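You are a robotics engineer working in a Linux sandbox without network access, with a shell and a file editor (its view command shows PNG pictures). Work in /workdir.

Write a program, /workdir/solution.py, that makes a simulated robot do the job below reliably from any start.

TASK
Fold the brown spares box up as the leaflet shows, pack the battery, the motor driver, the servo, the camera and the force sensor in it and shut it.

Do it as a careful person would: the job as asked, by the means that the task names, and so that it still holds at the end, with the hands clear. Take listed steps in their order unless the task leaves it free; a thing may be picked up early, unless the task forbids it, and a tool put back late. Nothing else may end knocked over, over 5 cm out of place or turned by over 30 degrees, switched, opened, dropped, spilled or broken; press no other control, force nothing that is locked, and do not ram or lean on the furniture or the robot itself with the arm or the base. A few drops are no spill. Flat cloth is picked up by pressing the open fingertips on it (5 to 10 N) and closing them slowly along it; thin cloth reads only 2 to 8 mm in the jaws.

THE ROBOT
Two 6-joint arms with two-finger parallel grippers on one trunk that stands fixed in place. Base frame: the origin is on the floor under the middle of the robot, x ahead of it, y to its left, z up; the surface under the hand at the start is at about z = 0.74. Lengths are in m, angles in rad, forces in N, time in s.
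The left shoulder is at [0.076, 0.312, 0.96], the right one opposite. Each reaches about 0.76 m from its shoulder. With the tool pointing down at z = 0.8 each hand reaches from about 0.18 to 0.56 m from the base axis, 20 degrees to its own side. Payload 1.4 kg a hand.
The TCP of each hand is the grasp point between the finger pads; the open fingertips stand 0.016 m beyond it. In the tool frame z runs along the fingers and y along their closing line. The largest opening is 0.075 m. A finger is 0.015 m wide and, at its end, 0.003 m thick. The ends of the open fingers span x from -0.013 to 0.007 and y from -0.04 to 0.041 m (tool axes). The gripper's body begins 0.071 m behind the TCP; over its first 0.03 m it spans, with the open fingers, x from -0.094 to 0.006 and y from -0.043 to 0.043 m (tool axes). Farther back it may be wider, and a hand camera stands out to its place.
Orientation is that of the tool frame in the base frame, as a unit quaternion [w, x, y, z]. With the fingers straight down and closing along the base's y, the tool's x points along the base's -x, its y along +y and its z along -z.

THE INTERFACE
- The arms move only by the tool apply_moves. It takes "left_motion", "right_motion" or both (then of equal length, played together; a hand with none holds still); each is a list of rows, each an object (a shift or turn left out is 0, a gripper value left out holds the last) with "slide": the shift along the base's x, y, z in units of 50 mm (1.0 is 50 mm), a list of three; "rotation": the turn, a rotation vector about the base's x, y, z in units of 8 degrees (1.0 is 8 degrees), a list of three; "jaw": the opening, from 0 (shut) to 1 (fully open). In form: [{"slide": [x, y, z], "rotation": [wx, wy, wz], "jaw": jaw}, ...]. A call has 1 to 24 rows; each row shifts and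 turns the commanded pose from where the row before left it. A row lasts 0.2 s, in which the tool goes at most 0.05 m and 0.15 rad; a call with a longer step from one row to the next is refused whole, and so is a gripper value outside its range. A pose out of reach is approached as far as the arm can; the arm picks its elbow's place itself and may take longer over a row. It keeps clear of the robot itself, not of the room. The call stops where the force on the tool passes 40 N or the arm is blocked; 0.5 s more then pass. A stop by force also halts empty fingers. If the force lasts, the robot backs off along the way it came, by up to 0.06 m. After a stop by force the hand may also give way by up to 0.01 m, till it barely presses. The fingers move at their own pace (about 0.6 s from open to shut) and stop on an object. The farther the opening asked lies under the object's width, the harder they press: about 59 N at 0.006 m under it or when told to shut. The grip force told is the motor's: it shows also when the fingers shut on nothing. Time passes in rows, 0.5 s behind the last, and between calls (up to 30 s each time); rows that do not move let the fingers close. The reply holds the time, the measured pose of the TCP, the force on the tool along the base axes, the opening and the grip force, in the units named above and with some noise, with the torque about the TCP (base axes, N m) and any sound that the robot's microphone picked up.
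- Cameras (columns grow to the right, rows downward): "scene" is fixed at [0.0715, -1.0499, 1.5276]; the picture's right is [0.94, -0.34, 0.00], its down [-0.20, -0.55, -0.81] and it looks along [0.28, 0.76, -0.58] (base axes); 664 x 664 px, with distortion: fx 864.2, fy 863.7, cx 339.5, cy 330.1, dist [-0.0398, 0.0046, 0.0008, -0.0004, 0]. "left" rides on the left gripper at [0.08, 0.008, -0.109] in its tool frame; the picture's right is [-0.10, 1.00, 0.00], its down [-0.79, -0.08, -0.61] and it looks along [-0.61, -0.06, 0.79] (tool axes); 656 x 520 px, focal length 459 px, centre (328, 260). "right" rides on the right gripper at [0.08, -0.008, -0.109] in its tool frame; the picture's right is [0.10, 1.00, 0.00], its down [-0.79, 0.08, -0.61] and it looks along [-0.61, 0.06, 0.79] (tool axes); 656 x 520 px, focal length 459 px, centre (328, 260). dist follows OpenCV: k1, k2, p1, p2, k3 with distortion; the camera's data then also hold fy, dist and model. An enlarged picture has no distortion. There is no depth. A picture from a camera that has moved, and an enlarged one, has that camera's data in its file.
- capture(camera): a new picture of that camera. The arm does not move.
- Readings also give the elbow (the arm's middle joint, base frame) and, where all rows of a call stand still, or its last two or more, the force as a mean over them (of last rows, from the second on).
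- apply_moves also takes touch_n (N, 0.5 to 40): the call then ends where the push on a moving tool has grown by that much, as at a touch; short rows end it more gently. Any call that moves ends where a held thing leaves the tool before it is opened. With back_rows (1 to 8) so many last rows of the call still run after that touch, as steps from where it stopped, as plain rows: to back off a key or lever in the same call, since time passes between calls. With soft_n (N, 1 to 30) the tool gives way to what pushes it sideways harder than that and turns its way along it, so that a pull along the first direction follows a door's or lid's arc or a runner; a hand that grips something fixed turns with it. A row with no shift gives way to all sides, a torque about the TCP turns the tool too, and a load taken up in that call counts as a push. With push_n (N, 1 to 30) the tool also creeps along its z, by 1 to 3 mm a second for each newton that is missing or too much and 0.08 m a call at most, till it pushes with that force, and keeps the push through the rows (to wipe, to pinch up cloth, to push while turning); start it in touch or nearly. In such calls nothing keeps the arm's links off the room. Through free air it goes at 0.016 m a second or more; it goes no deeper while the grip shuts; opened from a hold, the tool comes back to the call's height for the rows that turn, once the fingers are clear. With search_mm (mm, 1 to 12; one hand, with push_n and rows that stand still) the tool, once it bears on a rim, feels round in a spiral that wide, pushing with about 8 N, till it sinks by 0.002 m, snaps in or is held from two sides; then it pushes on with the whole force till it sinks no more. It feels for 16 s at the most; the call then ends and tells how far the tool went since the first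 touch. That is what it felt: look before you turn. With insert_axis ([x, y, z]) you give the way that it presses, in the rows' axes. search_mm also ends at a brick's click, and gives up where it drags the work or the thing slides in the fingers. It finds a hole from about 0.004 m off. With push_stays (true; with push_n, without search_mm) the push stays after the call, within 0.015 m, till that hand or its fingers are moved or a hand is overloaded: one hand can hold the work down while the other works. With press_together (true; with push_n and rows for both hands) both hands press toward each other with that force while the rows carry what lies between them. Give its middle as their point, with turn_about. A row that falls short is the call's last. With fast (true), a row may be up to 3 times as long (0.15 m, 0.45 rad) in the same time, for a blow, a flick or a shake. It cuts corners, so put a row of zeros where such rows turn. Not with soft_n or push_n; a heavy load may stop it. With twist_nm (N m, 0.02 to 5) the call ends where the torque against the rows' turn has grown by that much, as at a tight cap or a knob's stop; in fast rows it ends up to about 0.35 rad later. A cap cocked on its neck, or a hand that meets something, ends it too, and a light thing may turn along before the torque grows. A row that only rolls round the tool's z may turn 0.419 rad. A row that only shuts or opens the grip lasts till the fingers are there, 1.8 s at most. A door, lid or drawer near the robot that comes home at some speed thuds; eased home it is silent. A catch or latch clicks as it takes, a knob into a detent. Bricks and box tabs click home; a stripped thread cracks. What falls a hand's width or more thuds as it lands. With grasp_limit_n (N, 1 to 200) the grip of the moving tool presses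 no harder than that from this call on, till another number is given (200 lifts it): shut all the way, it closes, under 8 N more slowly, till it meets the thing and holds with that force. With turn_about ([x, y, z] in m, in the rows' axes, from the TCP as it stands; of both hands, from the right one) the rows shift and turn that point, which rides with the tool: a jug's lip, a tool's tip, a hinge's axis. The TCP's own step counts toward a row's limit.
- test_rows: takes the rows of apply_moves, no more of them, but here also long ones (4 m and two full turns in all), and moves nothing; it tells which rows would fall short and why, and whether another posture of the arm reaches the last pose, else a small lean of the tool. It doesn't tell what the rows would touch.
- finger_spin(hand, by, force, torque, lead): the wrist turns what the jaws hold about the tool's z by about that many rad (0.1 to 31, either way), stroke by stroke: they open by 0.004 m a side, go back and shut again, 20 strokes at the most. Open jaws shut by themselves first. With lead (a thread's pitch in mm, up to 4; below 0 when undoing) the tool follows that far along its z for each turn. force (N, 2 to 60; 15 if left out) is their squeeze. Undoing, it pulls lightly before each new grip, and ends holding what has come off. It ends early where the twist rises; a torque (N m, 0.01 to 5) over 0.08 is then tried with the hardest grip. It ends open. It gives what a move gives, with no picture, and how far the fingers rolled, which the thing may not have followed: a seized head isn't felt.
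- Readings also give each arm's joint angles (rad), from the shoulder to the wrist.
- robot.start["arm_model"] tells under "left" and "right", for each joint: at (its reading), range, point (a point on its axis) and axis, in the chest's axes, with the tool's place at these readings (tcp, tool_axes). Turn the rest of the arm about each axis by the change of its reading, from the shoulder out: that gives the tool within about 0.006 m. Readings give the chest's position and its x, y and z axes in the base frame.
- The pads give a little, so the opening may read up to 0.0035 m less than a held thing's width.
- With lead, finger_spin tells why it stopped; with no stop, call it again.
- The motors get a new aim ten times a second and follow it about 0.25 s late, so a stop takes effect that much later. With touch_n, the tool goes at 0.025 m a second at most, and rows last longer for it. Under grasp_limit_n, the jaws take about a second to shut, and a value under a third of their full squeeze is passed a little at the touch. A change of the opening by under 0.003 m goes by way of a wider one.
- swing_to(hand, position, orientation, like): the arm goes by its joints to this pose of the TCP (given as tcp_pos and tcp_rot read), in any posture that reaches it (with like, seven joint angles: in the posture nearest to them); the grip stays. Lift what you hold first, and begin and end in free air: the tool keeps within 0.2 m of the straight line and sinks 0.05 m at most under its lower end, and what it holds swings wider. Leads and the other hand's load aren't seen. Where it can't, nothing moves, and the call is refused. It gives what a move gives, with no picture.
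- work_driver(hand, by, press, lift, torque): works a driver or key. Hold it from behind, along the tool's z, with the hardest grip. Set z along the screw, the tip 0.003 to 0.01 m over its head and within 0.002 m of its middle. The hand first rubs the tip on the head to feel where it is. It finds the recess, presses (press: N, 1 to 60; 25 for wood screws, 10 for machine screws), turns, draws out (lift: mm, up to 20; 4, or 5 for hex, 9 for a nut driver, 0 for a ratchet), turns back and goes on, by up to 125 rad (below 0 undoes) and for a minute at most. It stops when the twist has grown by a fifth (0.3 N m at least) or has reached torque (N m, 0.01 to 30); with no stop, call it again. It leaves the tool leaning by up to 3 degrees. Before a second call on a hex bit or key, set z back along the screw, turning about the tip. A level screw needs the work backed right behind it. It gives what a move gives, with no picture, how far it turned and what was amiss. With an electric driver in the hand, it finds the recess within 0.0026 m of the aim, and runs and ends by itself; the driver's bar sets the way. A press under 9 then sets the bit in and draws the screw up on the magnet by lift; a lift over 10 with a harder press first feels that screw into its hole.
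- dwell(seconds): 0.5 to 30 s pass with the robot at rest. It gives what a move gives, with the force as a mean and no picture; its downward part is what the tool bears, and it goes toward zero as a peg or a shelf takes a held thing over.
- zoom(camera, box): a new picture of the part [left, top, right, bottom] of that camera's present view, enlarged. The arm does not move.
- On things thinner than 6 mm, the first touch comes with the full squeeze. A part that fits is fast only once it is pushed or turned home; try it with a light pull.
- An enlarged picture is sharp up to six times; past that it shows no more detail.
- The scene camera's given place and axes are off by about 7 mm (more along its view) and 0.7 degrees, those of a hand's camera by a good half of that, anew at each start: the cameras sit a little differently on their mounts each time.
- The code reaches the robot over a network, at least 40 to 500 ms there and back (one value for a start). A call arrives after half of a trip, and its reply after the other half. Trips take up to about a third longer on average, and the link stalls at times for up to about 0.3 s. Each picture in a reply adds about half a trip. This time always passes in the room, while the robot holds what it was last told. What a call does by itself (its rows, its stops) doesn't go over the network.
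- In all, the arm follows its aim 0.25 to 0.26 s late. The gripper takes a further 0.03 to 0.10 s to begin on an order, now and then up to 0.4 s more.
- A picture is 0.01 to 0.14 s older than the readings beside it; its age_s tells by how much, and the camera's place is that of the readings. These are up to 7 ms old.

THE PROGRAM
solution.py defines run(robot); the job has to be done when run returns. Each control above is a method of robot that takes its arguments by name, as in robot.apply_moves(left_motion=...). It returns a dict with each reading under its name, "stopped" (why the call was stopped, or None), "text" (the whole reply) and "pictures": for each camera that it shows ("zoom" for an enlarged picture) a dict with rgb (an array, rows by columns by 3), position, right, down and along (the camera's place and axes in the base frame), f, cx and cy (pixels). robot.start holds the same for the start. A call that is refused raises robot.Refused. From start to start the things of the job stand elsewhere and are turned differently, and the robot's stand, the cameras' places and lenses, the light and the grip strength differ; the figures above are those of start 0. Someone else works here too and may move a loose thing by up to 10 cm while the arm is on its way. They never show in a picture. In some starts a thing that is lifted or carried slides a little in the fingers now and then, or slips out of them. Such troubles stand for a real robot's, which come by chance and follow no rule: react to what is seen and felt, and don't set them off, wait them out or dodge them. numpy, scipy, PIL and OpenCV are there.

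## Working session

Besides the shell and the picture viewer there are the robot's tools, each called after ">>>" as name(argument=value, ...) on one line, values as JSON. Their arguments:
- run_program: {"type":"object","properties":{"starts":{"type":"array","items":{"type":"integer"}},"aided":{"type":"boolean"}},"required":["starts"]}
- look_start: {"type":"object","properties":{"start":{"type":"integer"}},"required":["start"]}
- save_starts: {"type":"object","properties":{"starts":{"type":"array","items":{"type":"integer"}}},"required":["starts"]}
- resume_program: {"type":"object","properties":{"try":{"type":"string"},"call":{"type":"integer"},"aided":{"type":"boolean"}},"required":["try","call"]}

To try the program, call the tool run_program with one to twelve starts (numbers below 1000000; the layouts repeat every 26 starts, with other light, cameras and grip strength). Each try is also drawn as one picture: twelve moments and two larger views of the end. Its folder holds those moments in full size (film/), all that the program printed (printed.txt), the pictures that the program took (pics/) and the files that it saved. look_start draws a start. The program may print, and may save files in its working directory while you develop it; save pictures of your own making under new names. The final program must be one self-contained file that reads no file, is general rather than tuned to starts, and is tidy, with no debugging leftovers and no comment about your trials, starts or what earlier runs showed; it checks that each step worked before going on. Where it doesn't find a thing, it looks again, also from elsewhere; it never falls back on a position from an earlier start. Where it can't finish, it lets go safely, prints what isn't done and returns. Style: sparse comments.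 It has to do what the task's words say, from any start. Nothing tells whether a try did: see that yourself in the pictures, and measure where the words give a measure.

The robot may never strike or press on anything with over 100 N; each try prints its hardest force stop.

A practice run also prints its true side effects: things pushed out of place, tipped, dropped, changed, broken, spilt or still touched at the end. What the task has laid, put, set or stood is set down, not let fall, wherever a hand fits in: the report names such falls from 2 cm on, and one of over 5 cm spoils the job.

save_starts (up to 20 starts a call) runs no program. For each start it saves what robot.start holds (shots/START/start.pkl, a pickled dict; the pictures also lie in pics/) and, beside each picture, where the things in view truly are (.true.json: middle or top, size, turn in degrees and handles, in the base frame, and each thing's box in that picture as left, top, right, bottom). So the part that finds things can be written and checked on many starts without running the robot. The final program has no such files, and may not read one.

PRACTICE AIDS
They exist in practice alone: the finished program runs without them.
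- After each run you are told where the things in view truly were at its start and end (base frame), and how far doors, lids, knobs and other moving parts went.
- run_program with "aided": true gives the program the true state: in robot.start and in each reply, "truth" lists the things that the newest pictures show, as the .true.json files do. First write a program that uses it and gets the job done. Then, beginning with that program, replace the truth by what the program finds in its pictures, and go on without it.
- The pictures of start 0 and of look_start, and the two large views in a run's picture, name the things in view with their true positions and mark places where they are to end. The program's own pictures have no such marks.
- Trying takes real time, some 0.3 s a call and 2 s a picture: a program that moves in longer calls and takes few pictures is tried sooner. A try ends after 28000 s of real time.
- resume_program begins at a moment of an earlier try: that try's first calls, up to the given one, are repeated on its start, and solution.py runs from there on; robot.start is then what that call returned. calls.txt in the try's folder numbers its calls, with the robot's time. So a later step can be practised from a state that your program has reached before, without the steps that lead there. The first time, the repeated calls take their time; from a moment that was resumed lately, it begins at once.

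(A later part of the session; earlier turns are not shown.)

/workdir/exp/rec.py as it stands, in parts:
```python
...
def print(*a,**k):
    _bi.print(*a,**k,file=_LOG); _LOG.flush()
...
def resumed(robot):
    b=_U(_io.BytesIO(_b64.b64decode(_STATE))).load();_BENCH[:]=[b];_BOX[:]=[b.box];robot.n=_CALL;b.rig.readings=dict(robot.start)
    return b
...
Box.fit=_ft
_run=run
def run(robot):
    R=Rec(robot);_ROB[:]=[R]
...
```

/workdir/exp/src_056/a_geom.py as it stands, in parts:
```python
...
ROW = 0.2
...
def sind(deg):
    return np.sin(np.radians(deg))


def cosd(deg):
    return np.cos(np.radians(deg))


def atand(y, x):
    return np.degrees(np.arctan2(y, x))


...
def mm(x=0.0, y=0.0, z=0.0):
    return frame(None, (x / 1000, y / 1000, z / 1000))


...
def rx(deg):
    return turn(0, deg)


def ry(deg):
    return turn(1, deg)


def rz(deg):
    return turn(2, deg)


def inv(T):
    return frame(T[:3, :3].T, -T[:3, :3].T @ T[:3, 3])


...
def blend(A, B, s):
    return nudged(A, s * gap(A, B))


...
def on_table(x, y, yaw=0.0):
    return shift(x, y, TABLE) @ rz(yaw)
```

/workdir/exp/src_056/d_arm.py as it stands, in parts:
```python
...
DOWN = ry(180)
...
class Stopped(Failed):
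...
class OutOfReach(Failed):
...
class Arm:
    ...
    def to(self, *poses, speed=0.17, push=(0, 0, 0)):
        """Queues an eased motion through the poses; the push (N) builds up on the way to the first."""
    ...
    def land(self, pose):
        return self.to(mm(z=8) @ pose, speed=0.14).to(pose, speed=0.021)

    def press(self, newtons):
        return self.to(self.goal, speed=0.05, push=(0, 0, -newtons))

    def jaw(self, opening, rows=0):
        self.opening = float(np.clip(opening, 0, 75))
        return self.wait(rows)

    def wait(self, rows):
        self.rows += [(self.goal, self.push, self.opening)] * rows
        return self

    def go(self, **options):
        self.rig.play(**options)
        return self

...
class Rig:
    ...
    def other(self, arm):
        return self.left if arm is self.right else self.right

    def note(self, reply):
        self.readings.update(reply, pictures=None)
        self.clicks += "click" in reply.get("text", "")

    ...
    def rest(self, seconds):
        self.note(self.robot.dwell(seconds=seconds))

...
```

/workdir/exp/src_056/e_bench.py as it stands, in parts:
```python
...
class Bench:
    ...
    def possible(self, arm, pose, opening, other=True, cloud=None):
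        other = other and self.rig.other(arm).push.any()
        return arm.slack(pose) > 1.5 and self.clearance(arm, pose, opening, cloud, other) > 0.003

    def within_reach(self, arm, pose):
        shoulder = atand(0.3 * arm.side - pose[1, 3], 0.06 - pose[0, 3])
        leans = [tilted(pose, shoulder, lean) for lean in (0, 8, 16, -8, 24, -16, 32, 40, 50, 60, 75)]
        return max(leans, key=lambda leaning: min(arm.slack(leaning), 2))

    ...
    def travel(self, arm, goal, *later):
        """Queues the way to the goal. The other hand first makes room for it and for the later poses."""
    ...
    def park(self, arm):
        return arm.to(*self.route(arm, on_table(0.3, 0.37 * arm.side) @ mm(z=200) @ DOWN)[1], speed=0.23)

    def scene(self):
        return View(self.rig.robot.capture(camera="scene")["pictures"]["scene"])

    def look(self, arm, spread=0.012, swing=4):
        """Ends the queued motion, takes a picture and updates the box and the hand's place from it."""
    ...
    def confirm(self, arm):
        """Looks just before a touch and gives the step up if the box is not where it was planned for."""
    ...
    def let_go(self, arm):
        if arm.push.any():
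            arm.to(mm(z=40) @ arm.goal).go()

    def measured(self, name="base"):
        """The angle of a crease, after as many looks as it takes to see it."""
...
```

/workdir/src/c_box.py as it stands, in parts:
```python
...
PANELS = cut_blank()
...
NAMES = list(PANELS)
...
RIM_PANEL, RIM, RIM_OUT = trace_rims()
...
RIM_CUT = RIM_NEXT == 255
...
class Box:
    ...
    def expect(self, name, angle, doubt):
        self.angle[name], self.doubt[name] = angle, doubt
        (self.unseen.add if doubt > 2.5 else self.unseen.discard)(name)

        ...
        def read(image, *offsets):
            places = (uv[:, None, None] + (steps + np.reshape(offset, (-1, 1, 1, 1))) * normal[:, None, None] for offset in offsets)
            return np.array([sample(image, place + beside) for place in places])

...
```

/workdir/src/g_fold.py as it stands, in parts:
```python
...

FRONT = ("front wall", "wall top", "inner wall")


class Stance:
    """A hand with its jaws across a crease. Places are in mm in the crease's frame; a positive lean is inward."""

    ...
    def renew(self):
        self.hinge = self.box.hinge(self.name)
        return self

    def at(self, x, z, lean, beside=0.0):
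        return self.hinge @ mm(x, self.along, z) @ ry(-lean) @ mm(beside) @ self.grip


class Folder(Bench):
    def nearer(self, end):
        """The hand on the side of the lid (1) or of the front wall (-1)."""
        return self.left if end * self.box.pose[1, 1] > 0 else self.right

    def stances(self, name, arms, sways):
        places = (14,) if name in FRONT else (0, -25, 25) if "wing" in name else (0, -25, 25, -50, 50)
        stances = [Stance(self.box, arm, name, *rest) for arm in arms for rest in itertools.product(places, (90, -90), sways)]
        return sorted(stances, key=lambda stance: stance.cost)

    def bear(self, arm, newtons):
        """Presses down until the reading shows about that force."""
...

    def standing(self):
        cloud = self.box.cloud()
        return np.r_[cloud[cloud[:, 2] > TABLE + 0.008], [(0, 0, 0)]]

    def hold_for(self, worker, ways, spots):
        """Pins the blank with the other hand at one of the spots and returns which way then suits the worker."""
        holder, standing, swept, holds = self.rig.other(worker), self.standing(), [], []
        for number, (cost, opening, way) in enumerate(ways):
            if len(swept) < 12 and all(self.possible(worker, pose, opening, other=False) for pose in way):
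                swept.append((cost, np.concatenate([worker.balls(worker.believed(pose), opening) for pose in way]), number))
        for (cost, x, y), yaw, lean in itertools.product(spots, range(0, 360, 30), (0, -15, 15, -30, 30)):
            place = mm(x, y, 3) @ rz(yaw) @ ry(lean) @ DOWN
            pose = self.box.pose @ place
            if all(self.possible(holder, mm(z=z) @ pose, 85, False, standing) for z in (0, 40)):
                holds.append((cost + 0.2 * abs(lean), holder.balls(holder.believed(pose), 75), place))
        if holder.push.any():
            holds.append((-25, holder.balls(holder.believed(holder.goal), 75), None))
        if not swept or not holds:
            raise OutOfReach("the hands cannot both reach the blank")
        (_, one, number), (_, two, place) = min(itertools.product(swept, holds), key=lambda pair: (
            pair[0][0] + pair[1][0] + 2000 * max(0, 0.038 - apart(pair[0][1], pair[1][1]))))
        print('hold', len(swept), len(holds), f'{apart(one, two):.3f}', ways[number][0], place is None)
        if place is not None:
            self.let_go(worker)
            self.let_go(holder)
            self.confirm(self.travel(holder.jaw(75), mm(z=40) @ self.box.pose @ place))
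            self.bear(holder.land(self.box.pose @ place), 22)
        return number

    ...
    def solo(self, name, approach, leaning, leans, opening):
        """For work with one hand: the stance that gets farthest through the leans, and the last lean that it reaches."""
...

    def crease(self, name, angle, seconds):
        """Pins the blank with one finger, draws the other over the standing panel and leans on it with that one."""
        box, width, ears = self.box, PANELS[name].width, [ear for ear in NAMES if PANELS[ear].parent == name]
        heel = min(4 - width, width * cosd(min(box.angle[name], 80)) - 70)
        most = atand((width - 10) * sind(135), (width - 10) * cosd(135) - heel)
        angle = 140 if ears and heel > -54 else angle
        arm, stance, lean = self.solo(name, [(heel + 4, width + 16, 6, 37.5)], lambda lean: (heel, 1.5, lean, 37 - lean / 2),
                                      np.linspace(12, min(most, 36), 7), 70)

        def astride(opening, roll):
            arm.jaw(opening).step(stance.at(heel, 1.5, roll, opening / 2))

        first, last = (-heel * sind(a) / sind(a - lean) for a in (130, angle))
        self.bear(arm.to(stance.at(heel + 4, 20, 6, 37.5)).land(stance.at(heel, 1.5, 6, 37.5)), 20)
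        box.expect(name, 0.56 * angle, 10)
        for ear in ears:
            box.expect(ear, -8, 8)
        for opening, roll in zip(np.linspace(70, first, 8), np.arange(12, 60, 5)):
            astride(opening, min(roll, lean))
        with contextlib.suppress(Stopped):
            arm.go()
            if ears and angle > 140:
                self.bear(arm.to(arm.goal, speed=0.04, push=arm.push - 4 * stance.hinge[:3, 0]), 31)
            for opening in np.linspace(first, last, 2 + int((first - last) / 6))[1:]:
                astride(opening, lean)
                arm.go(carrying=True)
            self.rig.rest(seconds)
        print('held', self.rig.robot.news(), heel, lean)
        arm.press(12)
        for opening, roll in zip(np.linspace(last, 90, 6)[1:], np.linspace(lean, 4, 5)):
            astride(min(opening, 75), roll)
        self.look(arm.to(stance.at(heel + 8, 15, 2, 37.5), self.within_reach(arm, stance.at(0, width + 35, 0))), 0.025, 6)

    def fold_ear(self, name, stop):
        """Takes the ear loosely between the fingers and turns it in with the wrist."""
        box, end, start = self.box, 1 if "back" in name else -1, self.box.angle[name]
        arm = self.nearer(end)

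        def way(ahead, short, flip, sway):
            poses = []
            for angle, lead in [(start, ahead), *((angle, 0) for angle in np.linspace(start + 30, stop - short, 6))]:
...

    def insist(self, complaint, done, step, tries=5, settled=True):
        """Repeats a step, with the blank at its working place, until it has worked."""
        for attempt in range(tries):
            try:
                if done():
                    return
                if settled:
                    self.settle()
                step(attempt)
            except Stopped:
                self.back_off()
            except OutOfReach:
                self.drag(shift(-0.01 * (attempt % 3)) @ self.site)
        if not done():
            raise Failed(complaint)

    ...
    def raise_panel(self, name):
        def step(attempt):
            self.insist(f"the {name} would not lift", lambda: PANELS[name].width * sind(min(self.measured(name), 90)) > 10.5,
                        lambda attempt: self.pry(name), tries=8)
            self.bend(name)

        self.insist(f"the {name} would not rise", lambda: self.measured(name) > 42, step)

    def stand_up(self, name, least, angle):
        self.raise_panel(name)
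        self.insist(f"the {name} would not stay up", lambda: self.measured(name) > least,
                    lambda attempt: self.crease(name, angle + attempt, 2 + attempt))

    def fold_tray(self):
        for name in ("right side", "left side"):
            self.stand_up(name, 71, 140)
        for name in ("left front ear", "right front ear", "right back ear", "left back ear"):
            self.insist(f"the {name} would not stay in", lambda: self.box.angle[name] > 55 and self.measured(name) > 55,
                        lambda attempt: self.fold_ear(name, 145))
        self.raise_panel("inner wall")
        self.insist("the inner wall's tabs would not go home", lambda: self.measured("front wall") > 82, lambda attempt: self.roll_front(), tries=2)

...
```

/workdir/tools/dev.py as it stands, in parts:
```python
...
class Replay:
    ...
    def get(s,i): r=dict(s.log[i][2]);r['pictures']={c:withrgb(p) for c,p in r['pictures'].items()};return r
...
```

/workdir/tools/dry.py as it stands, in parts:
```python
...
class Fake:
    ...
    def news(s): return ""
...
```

```bash
cd /workdir && cp -r src exp/src_060 && cat src/c_box.py && cat tools/fits.py && ./py tools/fits.py 060 3 1 226
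```

```text
# The blank, in mm from the middle of its base, y toward the lid.

class Panel:
    def __init__(self, name, parent, hinge, facing, outline):
        self.name, self.parent = name, parent
        self.hinge = mm(*hinge) @ rz(facing)
        self.outline = np.array(outline, float)
        if cv2.contourArea(self.outline.astype(np.float32), oriented=True) < 0:
            self.outline = self.outline[::-1]
        self.width = ((self.outline - hinge) @ self.hinge[:2, 0]).max()


def symmetric(*half):
    return list(half) + [(-x, y) for x, y in half[::-1]]


def cut_blank():
    panels = [
        Panel("base", None, (0, 0), 0, symmetric((91.5, -86.5), (91.5, 86.5))),
        Panel("front wall", "base", (0, -86.5), -90, symmetric((93, -134.5), (93, -92), (91.5, -86.5))),
        Panel("wall top", "front wall", (0, -134.5), -90, symmetric((89, -141.4), (89, -134.5))),
        Panel("inner wall", "wall top", (0, -141.4), -90,
              symmetric((33, -187.5), (35, -190.5), (67, -190.5), (68.5, -187.5), (86.3, -187.5), (89, -141.4))),
        Panel("back wall", "base", (0, 86.5), 90, symmetric((91.5, 86.5), (91.5, 134.5))),
        Panel("lid", "back wall", (0, 134.5), 90, symmetric((87.3, 134.5), (87.3, 297.7))),
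        Panel("flap", "lid", (0, 297.7), 90, symmetric((82, 297.7), (70.5, 337.5))),
    ]
    for side, s in (("right", 1), ("left", -1)):
        for name, parent, (x, y), facing, outline in (
            ("side", "base", (91.5, 0), 90 - 90 * s, [(91.5, -83.3), (139.5, -83.3), (139.5, 83.3), (91.5, 83.3)]),
            ("front ear", f"{side} side", (116, -83.3), -90,
             [(95, -83.3), (95, -143.3), (128, -143.3), (137.6, -123.7), (137.6, -83.3)]),
            ("back ear", f"{side} side", (116, 83.3), 90,
             [(95, 83.3), (137.6, 83.3), (137.6, 119), (128, 138.5), (95, 138.5)]),
            ("wing", "lid", (87.3, 230), 90 - 90 * s,
             [(87.3, 141), (95, 142.3), (102, 147.5), (110, 157), (118, 168), (127, 185), (127, 275.5), (87.3, 291)]),
        ):
            panels.append(Panel(f"{side} {name}", parent, (s * x, y), facing, np.array(outline) * (s, 1)))
    return {panel.name: panel for panel in panels}


PANELS = cut_blank()
PANELS["inner wall"].width -= 3
NAMES = list(PANELS)
SLOTS = [np.array([(x, -82.6), (x, -77.6), (x + 37, -77.6), (x + 37, -82.6)]) for x in (-69, 32)]
SHEET_CORNER, SHEET_SCALE = np.array([-150, -200]), 4


def draw_sheet():
    sheet = np.full((550 * SHEET_SCALE, 300 * SHEET_SCALE), 255, np.uint8)
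    for number, outline in [*enumerate(panel.outline for panel in PANELS.values()), *((255, slot) for slot in SLOTS)]:
        corners = np.round(((outline - SHEET_CORNER) * SHEET_SCALE - 0.5) * 8).astype(np.int32)
        cv2.fillPoly(sheet, [corners], number, shift=3)
    return sheet


SHEET = draw_sheet()


def panel_at(flat):
    cell = np.clip((flat[..., :2] * 1000 - SHEET_CORNER) * SHEET_SCALE, 0, np.array(SHEET.shape[::-1]) - 1).astype(int)
    return SHEET[cell[..., 1], cell[..., 0]]


def trace_rims():
    rows = []
    for number, outline in [*enumerate(panel.outline for panel in PANELS.values()), *((0, slot) for slot in SLOTS)]:
        for a, b in zip(outline, np.roll(outline, -1, axis=0)):
            count = int(np.linalg.norm(b - a) / 4.5)
            dx, dy = unit(b - a)
            rows += [(number, *(a + (b - a) * (i + 0.5) / count) / 1000, 0, dy, -dx, 0) for i in range(count)]
    rows = np.array(rows)
    return rows[:, 0].astype(int), rows[:, 1:4], rows[:, 4:]


def chain(name):
    return chain(PANELS[name].parent) + [name] if PANELS[name].parent else []


RIM_PANEL, RIM, RIM_OUT = trace_rims()
RIM_NEXT = panel_at(RIM + 0.0008 * RIM_OUT)
RIM_CUT = RIM_NEXT == 255
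OUTLINE, ON_CARD, SCORED, FAINT = range(4)
CARRIES = np.array([[hinge in chain(name) for hinge in NAMES] for name in NAMES])
GRID = np.array([(x, y, 0) for x in range(-135, 136, 10) for y in range(-185, 336, 10)]) / 1000
GRID = GRID[panel_at(GRID) < 255]


class Box:
    """Pose and crease angles of the blank, kept up to date by fitting its edges to pictures."""

    def __init__(self, pose):
        self.pose = pose
        self.angle = dict.fromkeys(NAMES, 0.0)
        self.doubt = dict.fromkeys(NAMES, 0.1)
        self.unseen = set()

    def expect(self, name, angle, doubt):
        self.angle[name], self.doubt[name] = angle, doubt
        (self.unseen.add if doubt > 2.5 else self.unseen.discard)(name)

    def middle(self, name):
        return apply(self.frame(name), np.r_[PANELS[name].outline.mean(0) / 1000, 0])

    def frames(self, changed=()):
        angle = {**self.angle, **dict(changed)}
        frames = {None: self.pose @ shift(z=CARD / 2)}
        for name, panel in PANELS.items():
            frames[name] = frames[panel.parent] @ panel.hinge @ ry(-angle[name]) @ inv(panel.hinge)
        return np.array([frames[name] for name in NAMES])

    def frame(self, name, changed=()):
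        return self.frames(changed)[NAMES.index(name)]

    def hinge(self, name):
        """Frame on a crease: x toward the unfolded panel, z to the side that it folds to."""
        return self.frame(PANELS[name].parent) @ PANELS[name].hinge

    def cloud(self, changed=(), without=()):
        flat, owner = np.r_[GRID, RIM[::2]], np.r_[panel_at(GRID), RIM_PANEL[::2]]
        T = self.frames(changed)[owner]
        points = np.einsum("nij,nj->ni", T[:, :3, :3], flat) + T[:, :3, 3]
        return points[~np.isin(owner, [NAMES.index(name) for name in without])]

    def edges(self, view, changed=(), among=None):
        """Edge points that the view should show: panel, point, pixel, normal, width in pixels, kind."""
        frames, eye = self.frames(changed), view.pose[:3, 3]
        index = np.arange(len(RIM)) if among is None else np.flatnonzero(among[RIM_PANEL])
        owner, T, cut = RIM_PANEL[index], frames[RIM_PANEL[index]], RIM_CUT[index]
        middle = np.einsum("nij,nj->ni", T[:, :3, :3], RIM[index]) + T[:, :3, 3]
        out, face = np.einsum("nij,nj->ni", T[:, :3, :3], RIM_OUT[index]), T[:, :3, 2]
        sight = unit(eye - middle)
        along, facing = np.cross(face, out), dot(face, sight)
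        across = unit(np.cross(along, sight))
        across *= np.sign(dot(across, out))[:, None]
        other = np.where(cut, owner, RIM_NEXT[index])
        next_face = frames[other, :3, 2]
        scored = (other > owner) & (facing > 0.3) & (dot(next_face, sight) > 0.1)
        corner = (face + next_face) / np.maximum(1 + dot(face, next_face), 0.5)[:, None]
        lift = CARD / 2 * np.where((cut | scored)[:, None], corner * np.sign(facing)[:, None], across)
        point = middle + lift
        uv = view.project(point)
        normal = unit((view.project(point + 0.001 * along) - uv)[:, ::-1] * (1, -1))
        normal *= np.sign(dot(normal, view.project(point + 0.001 * across) - uv))[:, None]
        far = np.where(cut[:, None], middle - lift, point + 0.004 * out * scored[:, None])
        band = np.maximum(dot(view.project(far) - uv, normal), 0)
        beyond = middle + across * (np.abs(dot(lift, across)) + 0.001)[:, None]
        hidden, backed = np.zeros((2, len(index)), bool)
        for number, panel in enumerate(frames):
            source, targets = apply(inv(panel), eye), apply(inv(panel), [point, beyond])
            reach = source[2] / (source[2] - targets[..., 2:] + 1e-12)
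            hit = (panel_at(source + reach * (targets - source)) == number) & (owner != number) & (reach[..., 0] > 0)
            hidden |= hit[0] & (reach[0, :, 0] < 1)
            backed |= hit[1]
        kind = np.select([scored, ~backed, band > 1], [SCORED, OUTLINE, ON_CARD], FAINT)
        keep = ~hidden & (cut | (kind != FAINT)) & ((np.abs(facing) > 0.04) | (band > 3))
        keep &= ~(scored & np.isin(other, [NAMES.index("wall top"), NAMES.index("inner wall")]))
        if among is not None:
            keep &= scored | among[other]
        keep &= view.shows(uv) & view.shows(uv + normal * (band[:, None] + 3))
        return [values[keep] for values in (np.minimum(owner, other), point, uv, normal, band, kind)]

    @staticmethod
    def contrast(view, uv, normal, band, kind, reach):
        """How much each place along each normal looks like a scored line, or like an edge with its fluted cut face."""
        steps = np.arange(-reach, reach + 1)[None, :, None, None]
        beside = np.linspace(-7.5, 7.5, 6)[None, None, :, None] * (normal[:, ::-1] * (1, -1))[:, None, None]

        def read(image, *offsets):
            places = (uv[:, None, None] + (steps + np.reshape(offset, (-1, 1, 1, 1))) * normal[:, None, None] for offset in offsets)
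            return np.array([sample(image, place + beside) for place in places])

        inside, face, end, outside = read(view.warmth, -1.5, 1.5, band - 1.5, band + 1.5).mean(3)
        drop = 0.6 * (inside - face) + np.where(kind == ON_CARD, -0.5, 0.4)[:, None] * (end - outside)
        lines = read(view.level, -3, 0.3 * band, 0.7 * band, band + 3)
        flutes = np.tensordot((-0.5, 0.5, 0.5, -0.5), lines.std(3) / (lines.mean(3) + 20), 1)
        wide = np.clip(band[:, None] / 3 - 1, 0, 1)
        edge = np.minimum(drop / (np.maximum(inside, 0) + 15) + wide * flutes, 1.03 - wide + 3 * flutes)
        shades = lines.mean(3)
        step = np.abs(shades[0] - shades[3]) - 0.5 * np.abs(shades[0] + shades[3] - shades[1] - shades[2])
        edge = np.maximum(edge, np.minimum(1.5 * step / (shades[0] + 20), 0.25) * ((kind != OUTLINE) & (band < 3))[:, None])
        left, middle, right = read(view.level, -band, 0, band).mean(3)
        valley = np.minimum((left + right) / 2 - middle, 2 * (np.minimum(left, right) - middle)) / (middle + 1)
        shown = view.shows(uv[:, None] + steps[..., 0] * normal[:, None])
        return shown * np.where((kind == SCORED)[:, None], 2.8 * valley * (inside > 14) * (valley < 0.2), edge)

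    def sure(self):
        return CARRIES @ np.array([self.doubt[name] > 2.5 for name in NAMES]) == 0

    def search_pose(self, view, spread, swing):
        opened = {name: min(angle, 60) for name, angle in self.angle.items() if self.doubt[name] > 2.5}
        _, point, _, normal, _, kind = self.edges(view, opened, self.sure())
        if len(kind) < 10:
            return
        card = blur(view.brown & view.free, 4) / (blur(view.free, 4) + 1e-3)
        slope = -10 * np.dstack(np.gradient(card)[::-1]) * view.free[..., None]
        dark = cv2.morphologyEx(blur(np.log(view.level), 2.5), cv2.MORPH_BLACKHAT, np.ones((21, 21), np.uint8))
        features = np.dstack([slope, np.clip(dark / 0.06 - 0.4, 0, 0.8) * (card > 0.6) * view.free]).astype(np.float32)
        due = np.c_[normal * (kind == OUTLINE)[:, None], np.choose(kind, (0.5, 1, 1, 0.5))]
        steps = np.arange(-int(spread / 0.003), int(spread / 0.003) + 1) * 0.003
        moves = np.array([(x, y, 0) for x in steps for y in steps])
        best, few = (0, self.pose), slice(None, None, 1 + len(kind) // 150)
        for yaw in np.arange(-int(swing / 1.5), int(swing / 1.5) + 1) * 1.5:
            turned = apply(self.pose @ rz(yaw) @ inv(self.pose), point[few])
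            score = dot(sample(features, view.project(turned + moves[:, None])), due[few]).sum(1)
            score *= 1 - 0.1 * dot(moves, moves) / spread ** 2 - 0.1 * (yaw / swing) ** 2
            if score.max() > best[0]:
                best = (score.max(), shift(*moves[score.argmax()]) @ self.pose @ rz(yaw))
        self.pose = best[1]

    def search_angle(self, view, name, taken):
        """Tries all angles of a doubtful crease on the edges not taken yet and returns whether one stands out."""
        expected, number = self.angle[name], NAMES.index(name)
        tried = np.arange(-40 if "ear" in name else -6, 135, 2.0)
        if name == "wall top" or self.doubt[name] < 5:
            tried = expected + np.arange(-3, 3.1, 0.25) * self.doubt[name]
        scores = -0.3 * np.log1p(((tried - expected) / self.doubt[name]) ** 2 / 2)
        for i, angle in enumerate(tried):
            owner, _, uv, normal, band, kind = self.edges(view, {name: angle}, CARRIES[:, number])
            if len(owner):
                seen = np.clip(self.contrast(view, uv, normal, band, kind, 3).max(1), 0, 0.3) - 0.13
                seen = np.where(sample(taken, uv) > 0.5, np.minimum(seen, 0.03), seen)
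                scores[i] += np.where((owner == number) & (kind != FAINT), seen, np.maximum(seen, 0))[kind != SCORED].sum()
        self.angle[name] = tried[np.argmax(scores)]
        return scores.max() > scores[np.abs(tried - self.angle[name]) > 15].max(initial=-9) + 0.6

    def fit(self, view, spread=0.02, swing=6, camera=(0.002, 0.4), reaches=(12, 8, 5, 4, 3, 3)):
        """Fits box and camera to the view. Returns, for each panel, how many edge points were due and found."""
        if spread > 0.004:
            self.search_pose(view, spread, swing)
        doubts = np.array([self.doubt[name] for name in NAMES])
        sigma = np.r_[[camera[0]] * 3, np.radians([camera[1]] * 3), spread, spread, np.radians(np.r_[swing, doubts])]
        moved, view.ambiguous = np.zeros(len(sigma)), []
        if doubts.max() > 2.5:
            self.refine(view, sigma, moved, reaches[:3], self.sure())
            taken = np.zeros(view.free.shape, np.float32)
            for _, _, uv, normal, _, kind in zip(*self.edges(view, among=self.sure())):
                ends = [tuple(map(int, uv + side * normal[::-1] * (1, -1))) for side in (-7, 7)]
                cv2.line(taken, *ends, int(kind == OUTLINE), 7)
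            view.ambiguous = [name for name in NAMES if self.doubt[name] > 2.5 and not self.search_angle(view, name, taken)]
        due, found, view.covariance = self.refine(view, sigma, moved, reaches)
        for name, doubt in zip(NAMES, np.degrees(np.sqrt(np.diag(view.covariance)[9:]))):
            self.doubt[name] = min(self.doubt[name], max(doubt, 1.0))
        return due, found

    def silhouette(self, view):
        shape = np.zeros(view.free.shape, bool)
        for panel, T in zip(PANELS.values(), self.frames()):
            for z in (-CARD / 2, CARD / 2):
                shape |= view.outline(apply(T, np.insert(panel.outline / 1000, 2, z, axis=1)), hull=False)
        return shape

    def track(self, view, spread, swing):
        """Fits to the view, searching more widely if need be. Returns whether the fit is to be believed."""
        before, tries, suspects = (self.pose, view.pose, dict(self.angle), dict(self.doubt)), [], []
        _, patches = cv2.connectedComponents(grow(view.brown, -2).astype(np.uint8))
        for reach, turning, doubting in ((spread, swing, False), (max(spread, 0.05), max(swing, 12), False), (0.03, 8, True)):
            self.pose, view.pose, self.angle = before[0], before[1], dict(before[2])
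            self.doubt = {name: 10 if doubting and name in suspects else doubt for name, doubt in before[3].items()}
            due, found = self.fit(view, reach, turning)
            shape, bare = self.silhouette(view), (np.abs(view.tint) < 0.12) & (view.level > 100)
            wrong = grow(view.free & np.where(shape, bare, (patches > 0) & np.isin(patches, patches[shape])), -3).sum() / 4000
            score = found.sum() / (due.sum() + 5) - min(wrong, 0.25)
            seen = found @ CARRIES >= np.maximum(6, 0.5 * due @ CARRIES)
            tries.append((score - 0.01 * len(tries), seen, view.ambiguous, self.pose, view.pose, self.angle, self.doubt))
            amiss = ((found < 0.5 * due - 5) | (score < 0.7)) & [before[3][name] > 0.5 for name in NAMES]
            suspects += itertools.compress(NAMES, amiss)
            if score > 0.85 and not amiss.any():
                break
        score, seen, ambiguous, *state = max(tries, key=lambda entry: entry[0])
        view.score = score, len(tries)
        self.pose, view.pose, self.angle, self.doubt = state if score > 0.52 else before
        for name, shown in zip(NAMES, seen & (score > 0.52)):
            if not shown:
                self.angle[name] = before[2][name]
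            if shown and self.doubt[name] < 5 and not set(chain(name)[-1 - ("ear" in name):]) & set(ambiguous):
                self.unseen.discard(name)
            else:
                self.doubt[name] = before[3][name]
        return score > 0.52

    def refine(self, view, sigma, moved, reaches, among=None):
        due, found, weight = np.zeros(len(NAMES)), np.zeros(len(NAMES)), np.diag(sigma ** -2.0)
        for reach in reaches:
            owner, point, uv, normal, band, kind = self.edges(view, among=among)
            if len(owner) < 8:
                break
            contrast = self.contrast(view, uv, normal, band, kind, reach + 1)
            steps = np.arange(-reach, reach + 1)
            peak = np.argmax(contrast[:, 1:-1] * (1 - 0.4 * (steps / reach) ** 2), axis=1)
            before, top, after = (contrast[np.arange(len(peak)), peak + i] for i in range(3))
            miss = steps[peak] + np.clip((after - before) / (2 * np.maximum(2 * top - before - after, 1e-3)), -1, 1)
            trust = np.where(kind >= SCORED, 0.25, 0.5) * np.clip(top / 0.15 - 0.7, 0, 1) / (1 + (miss / (0.45 * reach)) ** 2) ** 2
            pull = np.stack([dot(view.project(point + 1e-4 * axis) - uv, normal) for axis in np.eye(3)], axis=1) / 1e-4
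            hinges = self.frames() @ np.array([panel.hinge for panel in PANELS.values()])
            folds = -dot(np.cross(point[:, None] - hinges[:, :3, 3], pull[:, None]), hinges[:, :3, 1]) * CARRIES[owner]
            J = np.c_[-pull, -np.cross(point - view.pose[:3, 3], pull),
                      pull[:, :2], np.cross(point - self.pose[:3, 3], pull)[:, 2], folds]
            weight = J.T @ (trust[:, None] * J) + np.diag(sigma ** -2.0)
            step = np.linalg.solve(weight, J.T @ (trust * miss) - moved / sigma ** 2)
            moved += step
            view.pose = nudged(view.pose, step[:6])
            self.pose = shift(*step[6:8]) @ self.pose @ rz(np.degrees(step[8]))
            for name, change in zip(NAMES, np.degrees(step[9:])):
                self.angle[name] += change
            met = (top > 0.13) & (np.abs(miss) < 2 + (kind == SCORED))
            due, found = (np.bincount(owner[counted], minlength=len(NAMES)) for counted in (met | (kind != FAINT), met))
        return due, found, np.linalg.inv(weight)


def find_blank(views):
    """Rough pose of the flat blank from the brown in the views, and how well it fits."""
    cell, half = 0.005, 75
    ground = np.stack(np.meshgrid(np.arange(-0.2, 1.15, cell), np.arange(-0.8, 0.8, cell), [TABLE + CARD]), axis=-1)[:, :, 0]
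    votes = np.zeros(ground.shape[:2], np.float32)
    for view in views:
        bare = ~view.brown & (view.level > 90)
        votes += sample((view.free * (view.brown - 0.6 * bare)).astype(np.float32), view.project(ground))
    votes = np.clip(votes, -0.8, 1)
    steps = np.arange(-half, half + 1) * cell
    patch = np.stack(np.meshgrid(steps, steps, [0]), axis=-1)[:, :, 0]
    best = (-1, None)
    for yaw in range(-180, 180, 3):
        shape = (panel_at(apply(rz(-yaw), patch)) < 255).astype(np.float32)
        _, score, _, (column, row) = cv2.minMaxLoc(cv2.matchTemplate(votes, shape / shape.sum(), cv2.TM_CCORR))
        if score > best[0]:
            best = (score, on_table(*ground[row + half, column + half, :2], yaw))
    return best


# fits.py [runprefix|-] [cols] [scale] [calls...]: overlays of the fits of a run
from dev import *
def fitviews(d):
    log=loaddir(d);out=[]
    for f in pickle.load(open(d+'/fits.pkl','rb')):
        p=list(log[f['i']][2]['pictures'].values())
        if p: f['pic']=p[0];out.append(f)
    return out
def restore(f,key='post'):
    v=View(withrgb(f['pic']));v.pose=f['cam' if key=='post' else 'cam0'];v.free=np.unpackbits(f['free'])[:v.free.size].reshape(v.free.shape)>0
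    b=Box(f[key][0]);b.angle,b.doubt=dict(f[key][1]),dict(f[key][2]);return b,v
if __name__=='__main__':
    A=sys.argv[1:]+['-','3','0.7'][len(sys.argv)-1:]
    d=sorted(glob.glob('runs/*' if A[0]=='-' else f'runs/{A[0]}*'))[-1]
    F={f['n']:f for f in fitviews(d)};ims=[]
    for n,f in F.items():
        if A[3:] and str(n) not in A[3:]: continue
        im=overlay(*restore(f),float(A[2]));cv2.putText(im,str(n),(5,25),0,0.8,(255,0,255),2);ims.append(im)
    grid(ims,int(A[1]))
```

View /workdir/v/a.png

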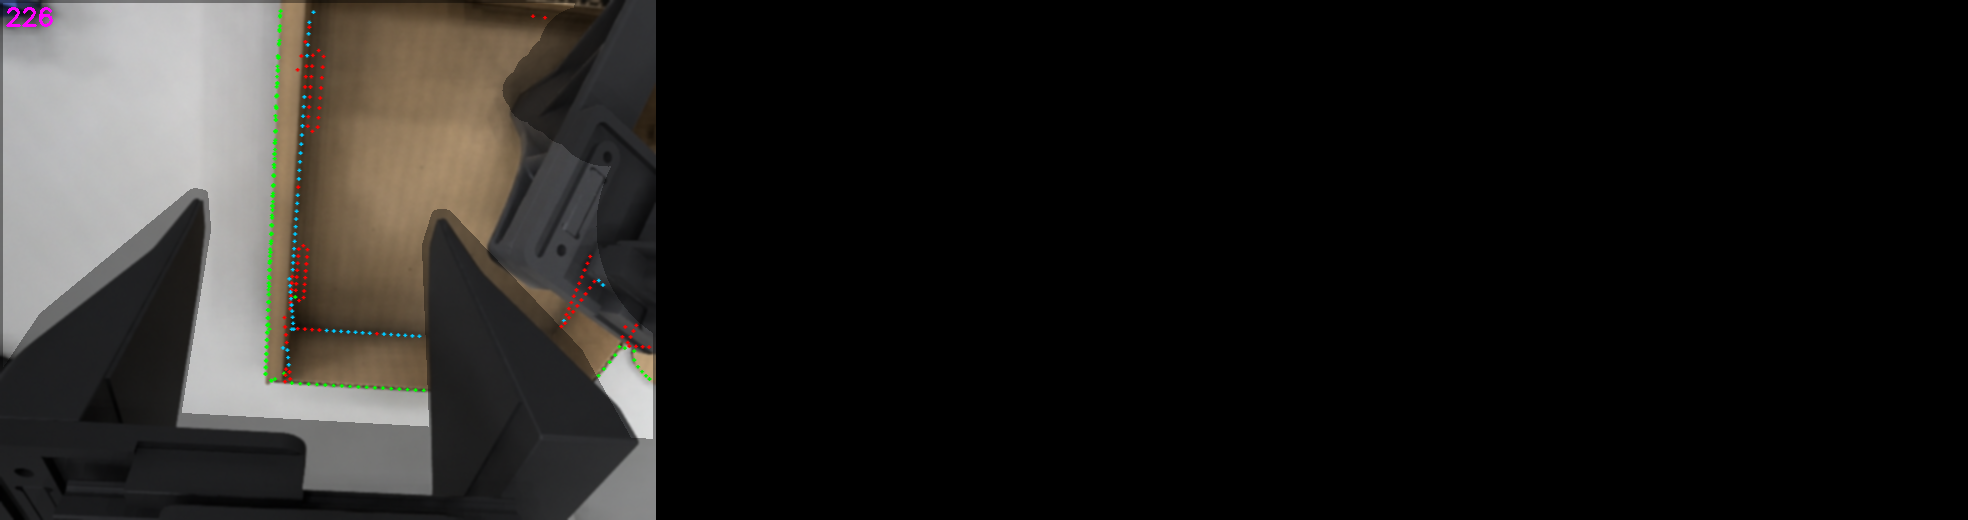

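```bash
cd /workdir && python3 - <<'E'
s=open('src/c_box.py').read()
s=s.replace('''OUTLINE, ON_CARD, SCORED, FAINT = range(4)
''','''FRONT = ("front wall", "wall top", "inner wall")
FRONT_EARS = ("left front ear", "right front ear")
RIM_COVERED = (np.isin(RIM_PANEL, [NAMES.index(name) for name in ("base", "inner wall", *FRONT_EARS)]) & RIM_CUT)
OUTLINE, ON_CARD, SCORED, FAINT = range(4)
''')
s=s.replace('''    def __init__(self, pose):
        self.pose = pose
        self.angle''','''    locked = False

    def __init__(self, pose):
        self.pose = pose
        self.angle''')
s=s.replace('''    def middle(self, name):''','''    def lock(self):
        self.locked = True
        for name in (*FRONT, *FRONT_EARS, "left side", "right side"):
            self.expect(name, 90, 0.1)

    def middle(self, name):''')
s=s.replace('''        if among is not None:
            keep &= scored''','''        keep &= ~(RIM_COVERED[index] & self.locked)
        if among is not None:
            keep &= scored''')
open('src/c_box.py','w').write(s)

s=open('src/g_fold.py').read()
s=s.replace('''FRONT = ("front wall", "wall top", "inner wall")
''','''BACK = ("back wall", "lid", "flap")


def spot(names, angles, radius, off=0.0):
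    """A place on the last of a chain of panels, or off its outer face, in the frame of the first crease."""
    lengths, slopes = [*(PANELS[name].width for name in names[:-1]), radius], np.cumsum(angles)
    return lengths @ cosd(slopes) + off * sind(slopes[-1]), lengths @ sind(slopes) - off * cosd(slopes[-1])
''')
s=s.replace("places = (14,) if name in FRONT else","places = (14,) if \"wall\" in name else")
s=s.replace('''    def standing(self):
        cloud = self.box.cloud()
''','''    def standing(self, later=()):
        cloud = np.unique(np.r_[self.box.cloud(), self.box.cloud(later)], axis=0)
''')
s=s.replace("def hold_for(self, worker, ways, spots):","def hold_for(self, worker, ways, spots, later=()):").replace("self.rig.other(worker), self.standing(), [], []","self.rig.other(worker), self.standing(later), [], []")
a=s.index("    def crease(self"); b=s.index("    def insist(")
s=s[:a]+'''    def crease(self, name, angle, seconds):
        """Pins the blank with one finger, draws the other over the standing panel and leans on it with that one."""
        box, width = self.box, PANELS[name].width
        heel = min(4 - width, width * cosd(min(box.angle[name], 72)) - 70)
        most = atand((width - 10) * sind(135), (width - 10) * cosd(135) - heel)
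        arm, stance, lean = self.solo(name, [(heel + 4, width + 16, 6, 37.5)], lambda lean: (heel, 1.5, lean, 37 - lean / 2),
                                      np.linspace(12, min(most, 36), 7), 70)

        def astride(opening, roll):
            arm.jaw(opening).step(stance.at(heel, 1.5, roll, opening / 2))

        self.bear(arm.to(stance.at(heel + 4, 20, 6, 37.5)).land(stance.at(heel, 1.5, 6, 37.5)), 20)
        box.expect(name, 0.56 * angle, 10)
        for ear in NAMES:
            if PANELS[ear].parent == name:
                box.expect(ear, -8, 8)
        span, radius = -heel * sind([130, lean]) / sind(130 - lean)
        way = list(zip(np.linspace(70, span, 8), np.minimum(np.arange(12, 60, 5), lean)))
        for slope in np.linspace(130, angle, int((angle - 120) / 5))[1:]:
            x, z = radius * cosd(slope) - heel, radius * sind(slope)
            way.append((np.hypot(x, z), min(lean, atand(z, x))))
        for step in way:
            astride(*step)
        with contextlib.suppress(Stopped):
            arm.go()
            self.rig.rest(seconds)
        print('held', self.rig.robot.news(), heel, lean)
        arm.press(12)
        for step in (*way[:7:-1], *zip(np.minimum(np.linspace(span, 90, 6)[1:], 75), np.linspace(lean, 4, 5))):
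            astride(*step)
        self.look(arm.to(stance.at(heel + 8, 15, 2, 37.5), self.within_reach(arm, stance.at(0, width + 35, 0))), 0.025, 6)

    def fold_ear(self, name, short, seconds):
        """Leads the ear round with one finger until it is that short of its side wall, which the other finger backs."""
        box, end, side = self.box, 1 if "back" in name else -1, PANELS[name].parent
        arm, slope, start = self.nearer(end), box.angle[side], min(box.angle[name], 90) - 36
        bow = [(42 * cosd(start), 42 * sind(start)), *((35 * cosd(a), 35 * sind(a)) for a in np.linspace(start + 25, 105, 4)), (-26, 30)]

        def place(out, inward, lean, flip, sway, opening=None):
            opening = max(0, inward + 10) if opening is None else opening
            x, z = spot([side], [slope], 29, -inward)
            hinge = box.pose @ mm(y=end * (83.3 + out)) @ inv(box.pose) @ box.hinge(side)
            return opening, hinge @ mm(x, 0, z) @ ry(-lean) @ mm(opening / 2) @ rx(sway) @ rz(flip) @ DOWN

        styles = sorted((0.5 * abs(lean) + 0.3 * abs(sway), slope - 90 + lean, flip, sway)
                        for lean, flip, sway in itertools.product((0, 8, 16, -8), (90, -90), (0, -12, 12, -24, 24)))
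        ways = [(cost, 40, [mm(z=z) @ place(*point, *style)[1] for z, point in ((35, bow[0]), (0, bow[0]), (0, bow[-1]), (0, (-28, 0)))])
                for cost, *style in styles]
        _, *style = styles[self.hold_for(arm, ways, [(0.05 * y, x, -end * y) for x in (-35, 0, 35) for y in (30, 115, 160)])]
        (_, low), *round_about = (place(*point, *style) for point in bow)
        self.travel(arm.jaw(0), mm(z=35) @ low).to(low, speed=0.12).go()
        box.expect(name, 92 - short, 8)
        for (before, last), (opening, pose) in zip([(0, low), *round_about], round_about):
            for share in (0.5, 1):
                arm.jaw(before + share * (opening - before)).step(blend(last, pose, share))
        arm.go()
        arm.jaw(short and short + 8).to(place(-28, short + 2, *style, short + 6)[1]).wait(int(seconds / ROW)).go(grasp_limit_n=12)
        arm.jaw(45).to(round_about[-1][1], round_about[-2][1]).to(self.within_reach(arm, mm(z=50) @ round_about[-3][1]))
        arm.go(grasp_limit_n=200)

    def roll_front(self):
        """Sweeps the front wall up with the back of one finger, bending the wall top well over on the way."""
        box, arm = self.box, self.nearer(-1)
        stances = self.stances("front wall", [arm], (0, -10, 10))
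        places = ((100, 0, -42), (-20, 70, -30, 25), (-20, 45, 0), (-5, 15, 12))
        ways = [(stance.cost, 42, [stance.at(*place) for place in places]) for stance in stances]
        stance = stances[self.hold_for(arm, ways, [(abs(x) / 5 + y / 4, x, y) for x in (-30, 0, 30) for y in (42, 55)])]
        x, z = spot(FRONT, [box.angle[name] for name in FRONT], 46)
        self.confirm(self.travel(arm.jaw(75), stance.renew().at(x - 25, z + 40, -20)))
        stance.renew()
        now = [box.angle[name] for name in FRONT]
        for name, angle in zip(FRONT, (45, 40, 40)):
            box.expect(name, angle, 10)
        x, z = spot(FRONT, now, 46)
        start = (x + 5, max(z - 14, -0.5)) if sum(now) < 67 else spot(FRONT, now, 26, 12)
        arm.jaw(0).to(stance.at(start[0] + 8, max(z, start[1]) + 15, -42)).land(stance.at(*start, -42)).go()
        for angles in [now] * int(sum(now) < 40) + [(0, 25, 20), (8, 38, 24)]:
            x, z = spot(FRONT, np.maximum(angles, now), 46)
            if now[0] < 20:
                arm.to(stance.at(x - 9, max(z - 14, 0), -42), speed=0.05).go()
        for *angles, lean, opening in ((18, 48, 25, -28, 0), (26, 72, 26, -15, 20), (32, 92, 26, -8, 40),
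                                       (55, 62, 20, -14, 42), (78, 50, 15, -22, 42)):
            if angles[0] > now[0]:
                push = -2 * stance.hinge[:3, :3] @ (cosd(angles[0]), 0, sind(angles[0]))
                arm.jaw(opening).to(stance.at(*spot(FRONT, np.maximum(angles, now), 24, 3), lean, opening / 2), speed=0.06, push=push).go()
        self.tuck_front(stance)

    def tuck_front(self, stance):
        """Works the inner wall down over the ears, easing off to let them slip forward, until the tabs click home."""
        arm, clicks, outward, last = stance.arm, self.rig.clicks, stance.hinge[:3, 0], 0
        for _ in range(15):
            z = (inv(stance.hinge) @ arm.pose)[2, 3] * 1000
            dip = np.degrees(np.arcsin(np.clip((51 - z) / 36, -1, 1)))
            if dip > 35:
                break
            if z > last - 1:
                arm.jaw(42).to(stance.at(3, 42, -28, -21), speed=0.08, push=-2 * outward).go()
                last = np.inf
            else:
                opening, last = 9 + 34 * cosd(dip + 14), z
                arm.jaw(opening).to(stance.at(3, min(z - 11, 40), 0, -opening / 2), speed=0.04, push=(0, 0, -5)).go()
        else:
            raise Stopped("the inner wall sticks on the ears")
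        arm.jaw(22).to(stance.at(0, 20, 3, -11), speed=0.03, push=(0, 0, -3)).go()
        arm.jaw(0).to(stance.at(-8.5, 15, 6, 6), speed=0.03).wait(2).go(grasp_limit_n=15)
        for lean, opening in ((10, 0), (17, 0), (4, 15), (4, 0), (20, 0), (0, 18), (0, 0), (24, 0)):
            if self.rig.clicks < clicks + 2:
                pose = stance.at(-8, 12 if lean > 5 else 22, lean, (5 + 20 * sind(lean)) / cosd(lean))
                arm.jaw(opening).to(pose, push=(0, 0, -8 * (lean > 5))).wait(1).go(grasp_limit_n=200)
        if self.rig.clicks > clicks:
            self.box.lock()
        arm.jaw(30).to(stance.at(-3.5, 18, 0)).wait(1).jaw(75).to(stance.at(-20, 24, 0))
        arm.to(self.within_reach(arm, stance.at(-15, 95, 0))).go()
        self.let_go(self.rig.other(arm))
        self.park(self.rig.other(arm))
        self.look(arm)

    def raise_back(self):
        """Swings the back wall and the lid up with a fingertip on the springy flap."""
        box, arm = self.box, self.nearer(1)
        stages = ((0, 0, 80), (10, 8, 80), (25, 10, 80), (45, 10, 80), (65, 9, 82), (80, 9, 85), (90, 12, 88), (90, 18, 90))

        def place(angles, off=3):
            return *spot(BACK, angles, 21, off), angles[0] / 4 - 42

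        stances = self.stances("back wall", [arm], (0, -10, 10, -20, 20))
        ways = [(stance.cost, 0, [stance.at(*place(angles)) for angles in stages[1::2]]) for stance in stances]
        spots = [(abs(x) / 5 - y / 4, x, y) for x in (-30, 0, 30) for y in (0, -18, -36)]
        stance = stances[self.hold_for(arm, ways, spots, dict(zip(BACK, stages[-1])))]
        x, z, lean = place((box.angle["back wall"], box.angle["lid"], 65), 25)
        self.confirm(self.travel(arm.jaw(75), stance.renew().at(x - 15, z + 65, -20)))
        now = box.angle["back wall"], box.angle["lid"], 65
        x, z, lean = place(now, 25)
        for name, angle in zip(BACK, (42, 3, 55)):
            box.expect(name, angle, 8)
        arm.jaw(0).to(stance.renew().at(x + 12, z + 40, lean), stance.at(x, z, lean)).go()
        for angles in stages:
            if angles[0] > now[0] - 3:
                arm.to(stance.at(*place(angles)), speed=0.08).go()
        self.rig.rest(1.5)
        arm.to(*(stance.at(*place(angles)) for angles in stages[-2:2:-1]), stance.at(*place((40, 0, 60), 40))).go()
        self.let_go(self.rig.other(arm))

    def shut(self):
        """One hand stops the box and tucks the flap in; the other brings the lid over and backs the back wall."""
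        box, now = self.box, [self.box.angle[name] for name in BACK]
        pushing = [(*spot(BACK[:2], angles, 55, 3), lean, 32) for *angles, lean
                   in ((65, 8, -45), (90, 12, -45), (90, 30, -45), (90, 48, -44), (90, 62, -38)) if sum(angles) > sum(now[:2])]
        coming = [(*spot(BACK[:2], now[:2], radius, off), -45, 32) for radius, off in ((170, 45), (55, 25))]
        tucking = [(-173 - x, z, -42) for x, z in (spot(BACK, (89, lid, flap), 24, 3) for lid, flap
                   in ((56, now[2]), (71, now[2] + 10), (71, 90), (72, 115), (82, 110)))]

        def stance_for(name, arm, places, opening):
            for stance in self.stances(name, [arm], (0, -10, 10, -20, 20)):
                if all(self.possible(arm, stance.at(*place), opening) for place in places):
                    return stance
            raise OutOfReach("the lid is out of reach")

        front = stance_for("front wall", self.nearer(-1), [(7, 0, -42), *tucking, (-28, 48, -20)], 0)
        back = stance_for("back wall", self.nearer(1), coming + pushing, 64)
        stop, arm, forward = front.arm, back.arm, front.hinge[:3, 0]
        self.travel(arm.jaw(64), back.at(*coming[0])).go()
        self.confirm(self.travel(stop.jaw(75), front.at(10, 90, -25)))
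        front.renew(), back.renew()
        self.bear(stop.jaw(0).to(front.at(25, 40, -42)).land(front.at(7, -0.5, -42)), 14)
        for name in (*BACK, "left back ear", "right back ear"):
            box.expect(name, 89, 4)
        arm.to(back.at(*coming[1])).go()
        for place in pushing:
            arm.to(back.at(*place), speed=0.06, push=2 * forward).go()
        stop.to(front.at(12, 10, -42), front.at(34, 45, -42), front.at(30, 110, -42), front.at(tucking[0][0] + 12, tucking[0][1] + 12, -42)).go()
        for place, newtons in zip(tucking, (0, 1, 3, 4, 4)):
            arm.to(arm.goal, push=max(newtons, 1) * forward)
            stop.to(front.at(*place), speed=0.05, push=-newtons * forward).go()
        arm.to(arm.goal, push=forward)
        stop.to(front.at(0, 60, -42), front.at(12, 80, -35), front.at(0, 105, -25), front.at(-28, 100, -20)).go()
        stop.to(front.at(-28, 46, -20), speed=0.05, push=(0, 0, -4)).wait(3).go()
        arm.to(back.at(25, 110, -30))
        stop.to(front.at(-20, 120, -10)).go()

'''+s[b:]
a=s.index("    def fold_tray(")
s=s[:a]+'''    def turn_in(self, name):
        least, short = (86, 0) if "back" in name else (55, 26)
        self.insist(f"the {name} would not stay in", lambda: self.box.angle[name] > 45 and self.measured(name) > least,
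                    lambda attempt: self.fold_ear(name, short, 1.5 + attempt))

    def fold_tray(self):
        for name in ("right side", "left side"):
            self.stand_up(name, 71, 140)
        for name in (*FRONT_EARS, "right back ear", "left back ear"):
            self.turn_in(name)
        self.insist("the inner wall's tabs would not go home", lambda: self.box.locked, lambda attempt: self.roll_front(), tries=2)

    def fold_lid(self):
        for name in ("left wing", "right wing"):
            self.stand_up(name, 89, 175)
        self.raise_panel("flap")
        self.insist("the back wall would not rise", lambda: self.measured("back wall") > 32, lambda attempt: self.raise_back(), tries=2)


'''
open('src/g_fold.py','w').write(s)
s=open('src/d_arm.py').read()
s=s.replace('''self.clicks += "click" in reply.get("text", "")''','''self.clicks += reply.get("text", "").count("click")''')
open('src/d_arm.py','w').write(s)
s=open('exp/rec.py').read()
s=s.replace("_run=run\n","""_conf=Bench.confirm
def _cf(s,arm):
    _conf(s,arm)
    if globals().get('WATCH'): s.scene()
Bench.confirm=_cf
_run=run
""")
open('exp/rec.py','w').write(s)
E
cat > exp/f7.py <<'E'
WATCH=1
def run(robot):
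    b=resumed(robot);b.box.lock();b.box.pose=on_table(0.380,0.027,0.5);b.site=on_table(0.378,0.02,0);b.lost=True
    try:
        b.measured();b.scene()
        for n in ("right back ear", "left back ear"): b.turn_in(n)
        for name in ("left wing", "right wing"):
            b.stand_up(name, 89, 175)
        b.raise_panel("flap")
    except Failed as e: print('FAILED',e)
    b.left.wait(1).go()
    b.scene()


E
cat tools/dry.py; ./mk f7 060_start7 227
```

```text
# kinematic dry run
from dev import *
import time
class Fake:
    Refused=KeyError
    def __init__(s,n=7):
        s.start=shot(n)[0]; s.s={k:v for k,v in s.start.items() if k!='pictures'}; s.s['text']='t:'; s.s['stopped']=None; s.t=0
        for h in('left','right'): s.s[h+'_ft_force']=[0,0,22]
    def apply_moves(s,**k):
        for h in('left','right'):
            for r in k.get(h+'_motion',[]):
                w=list(s.s[h+'_tcp_rot']);q=(Rot.from_rotvec(np.radians(8)*np.array(r['rotation']))*Rot.from_quat(w[1:]+w[:1])).as_quat()
                s.s[h+'_tcp_rot']=[q[3],*q[:3]];s.s[h+'_tcp_pos']=np.array(s.s[h+'_tcp_pos'])+0.05*np.array(r['slide']);s.s[h+'_grip_width']=r['jaw']*.075
        s.t+=.8+.2*max(len(k.get(h+'_motion',[])) for h in('left','right'))
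        return dict(s.s)
    def news(s): return ""
    def dwell(s,seconds): s.t+=seconds;return dict(s.s)
def fakelook(s,arm,*a):
    s.rig.play();s.box.unseen.clear();s.lost=False
Bench.look=fakelook
_take=Arm.take;WORST=[]
def take(s,n):
    m=min(s.slack(p) for p,_,_ in s.rows[:n])
    if m<-1: WORST.append(round(m));print('   LIMIT',s.name,round(m),[f.name for f in __import__('traceback').extract_stack()[-6:-2]])
    return _take(s,n)
Arm.take=take
def make(cls,x,y,yaw,seed=0):
    b=cls(Fake());b.box=Box(on_table(x,y,yaw));b.site=b.box.pose;rng=np.random.default_rng(seed)
    for a in b.arms:
        a.errors=rng.normal(size=len(SPREAD))*SPREAD*0.6*(seed>0);a.restart();b.park(a).go()
    return b
if __name__=='__main__':
    b=make(Folder,*map(float,sys.argv[1:4]));t=time.time()
    _r=Folder.roll_front
    def r(s):
        _r(s)
        for n in FRONT+('left front ear','right front ear'): s.box.angle[n]=90
    Folder.roll_front=r
    b.fold_tray();b.fold_lid();print('sim',b.rig.robot.t,'cpu',time.time()-t)
```

```bash
cd /workdir && python3 - <<'E'
s=open('tools/dry.py').read()
s=s.replace("        for n in FRONT+('left front ear','right front ear'): s.box.angle[n]=90","        s.box.lock()").replace("b.fold_lid();","b.fold_lid();b.shut();")
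open('tools/dry.py','w').write(s)
E
./py tools/dry.py 0.378 0.02 0 2>&1 | tail -40
```

```text
solo right side left 50 3.0 38
solo right side left 50 5.0 35
solo right side left 0 0.0 36.0
held  -44.0 36.0
solo left side left 0 0.0 38
solo left side left 0 2.0 35
solo left side left 0 2.0 36.0
held  -44.00000000000001 36.0
hold 12 273 0.044 3.5999999999999996 False
hold 12 273 0.071 3.5999999999999996 False
hold 12 192 0.053 0.0 False
hold 12 193 0.044 3.5999999999999996 False
hold 3 86 0.034 3.34 False
solo left wing left 0 0.0 38
solo left wing left 0 0.0 35
solo left wing left 0 0.0 36.0
held  -47.22901547686347 36.0
solo right wing left 0 0.0 38
solo right wing left 0 0.0 35
solo right wing left 0 0.0 36.0
held  -47.22901547686347 36.0
solo flap left 0 0.0 38
solo flap left 0 0.0 35
Traceback (most recent call last):
  File "/workdir/tools/dry.py", line 39, in <module>
    b.fold_tray();b.fold_lid();b.shut();print('sim',b.rig.robot.t,'cpu',time.time()-t)
                  ~~~~~~~~~~^^
  File "<string>", line 1427, in fold_lid
  File "<string>", line 1388, in insist
dev.Failed: the back wall would not rise
```

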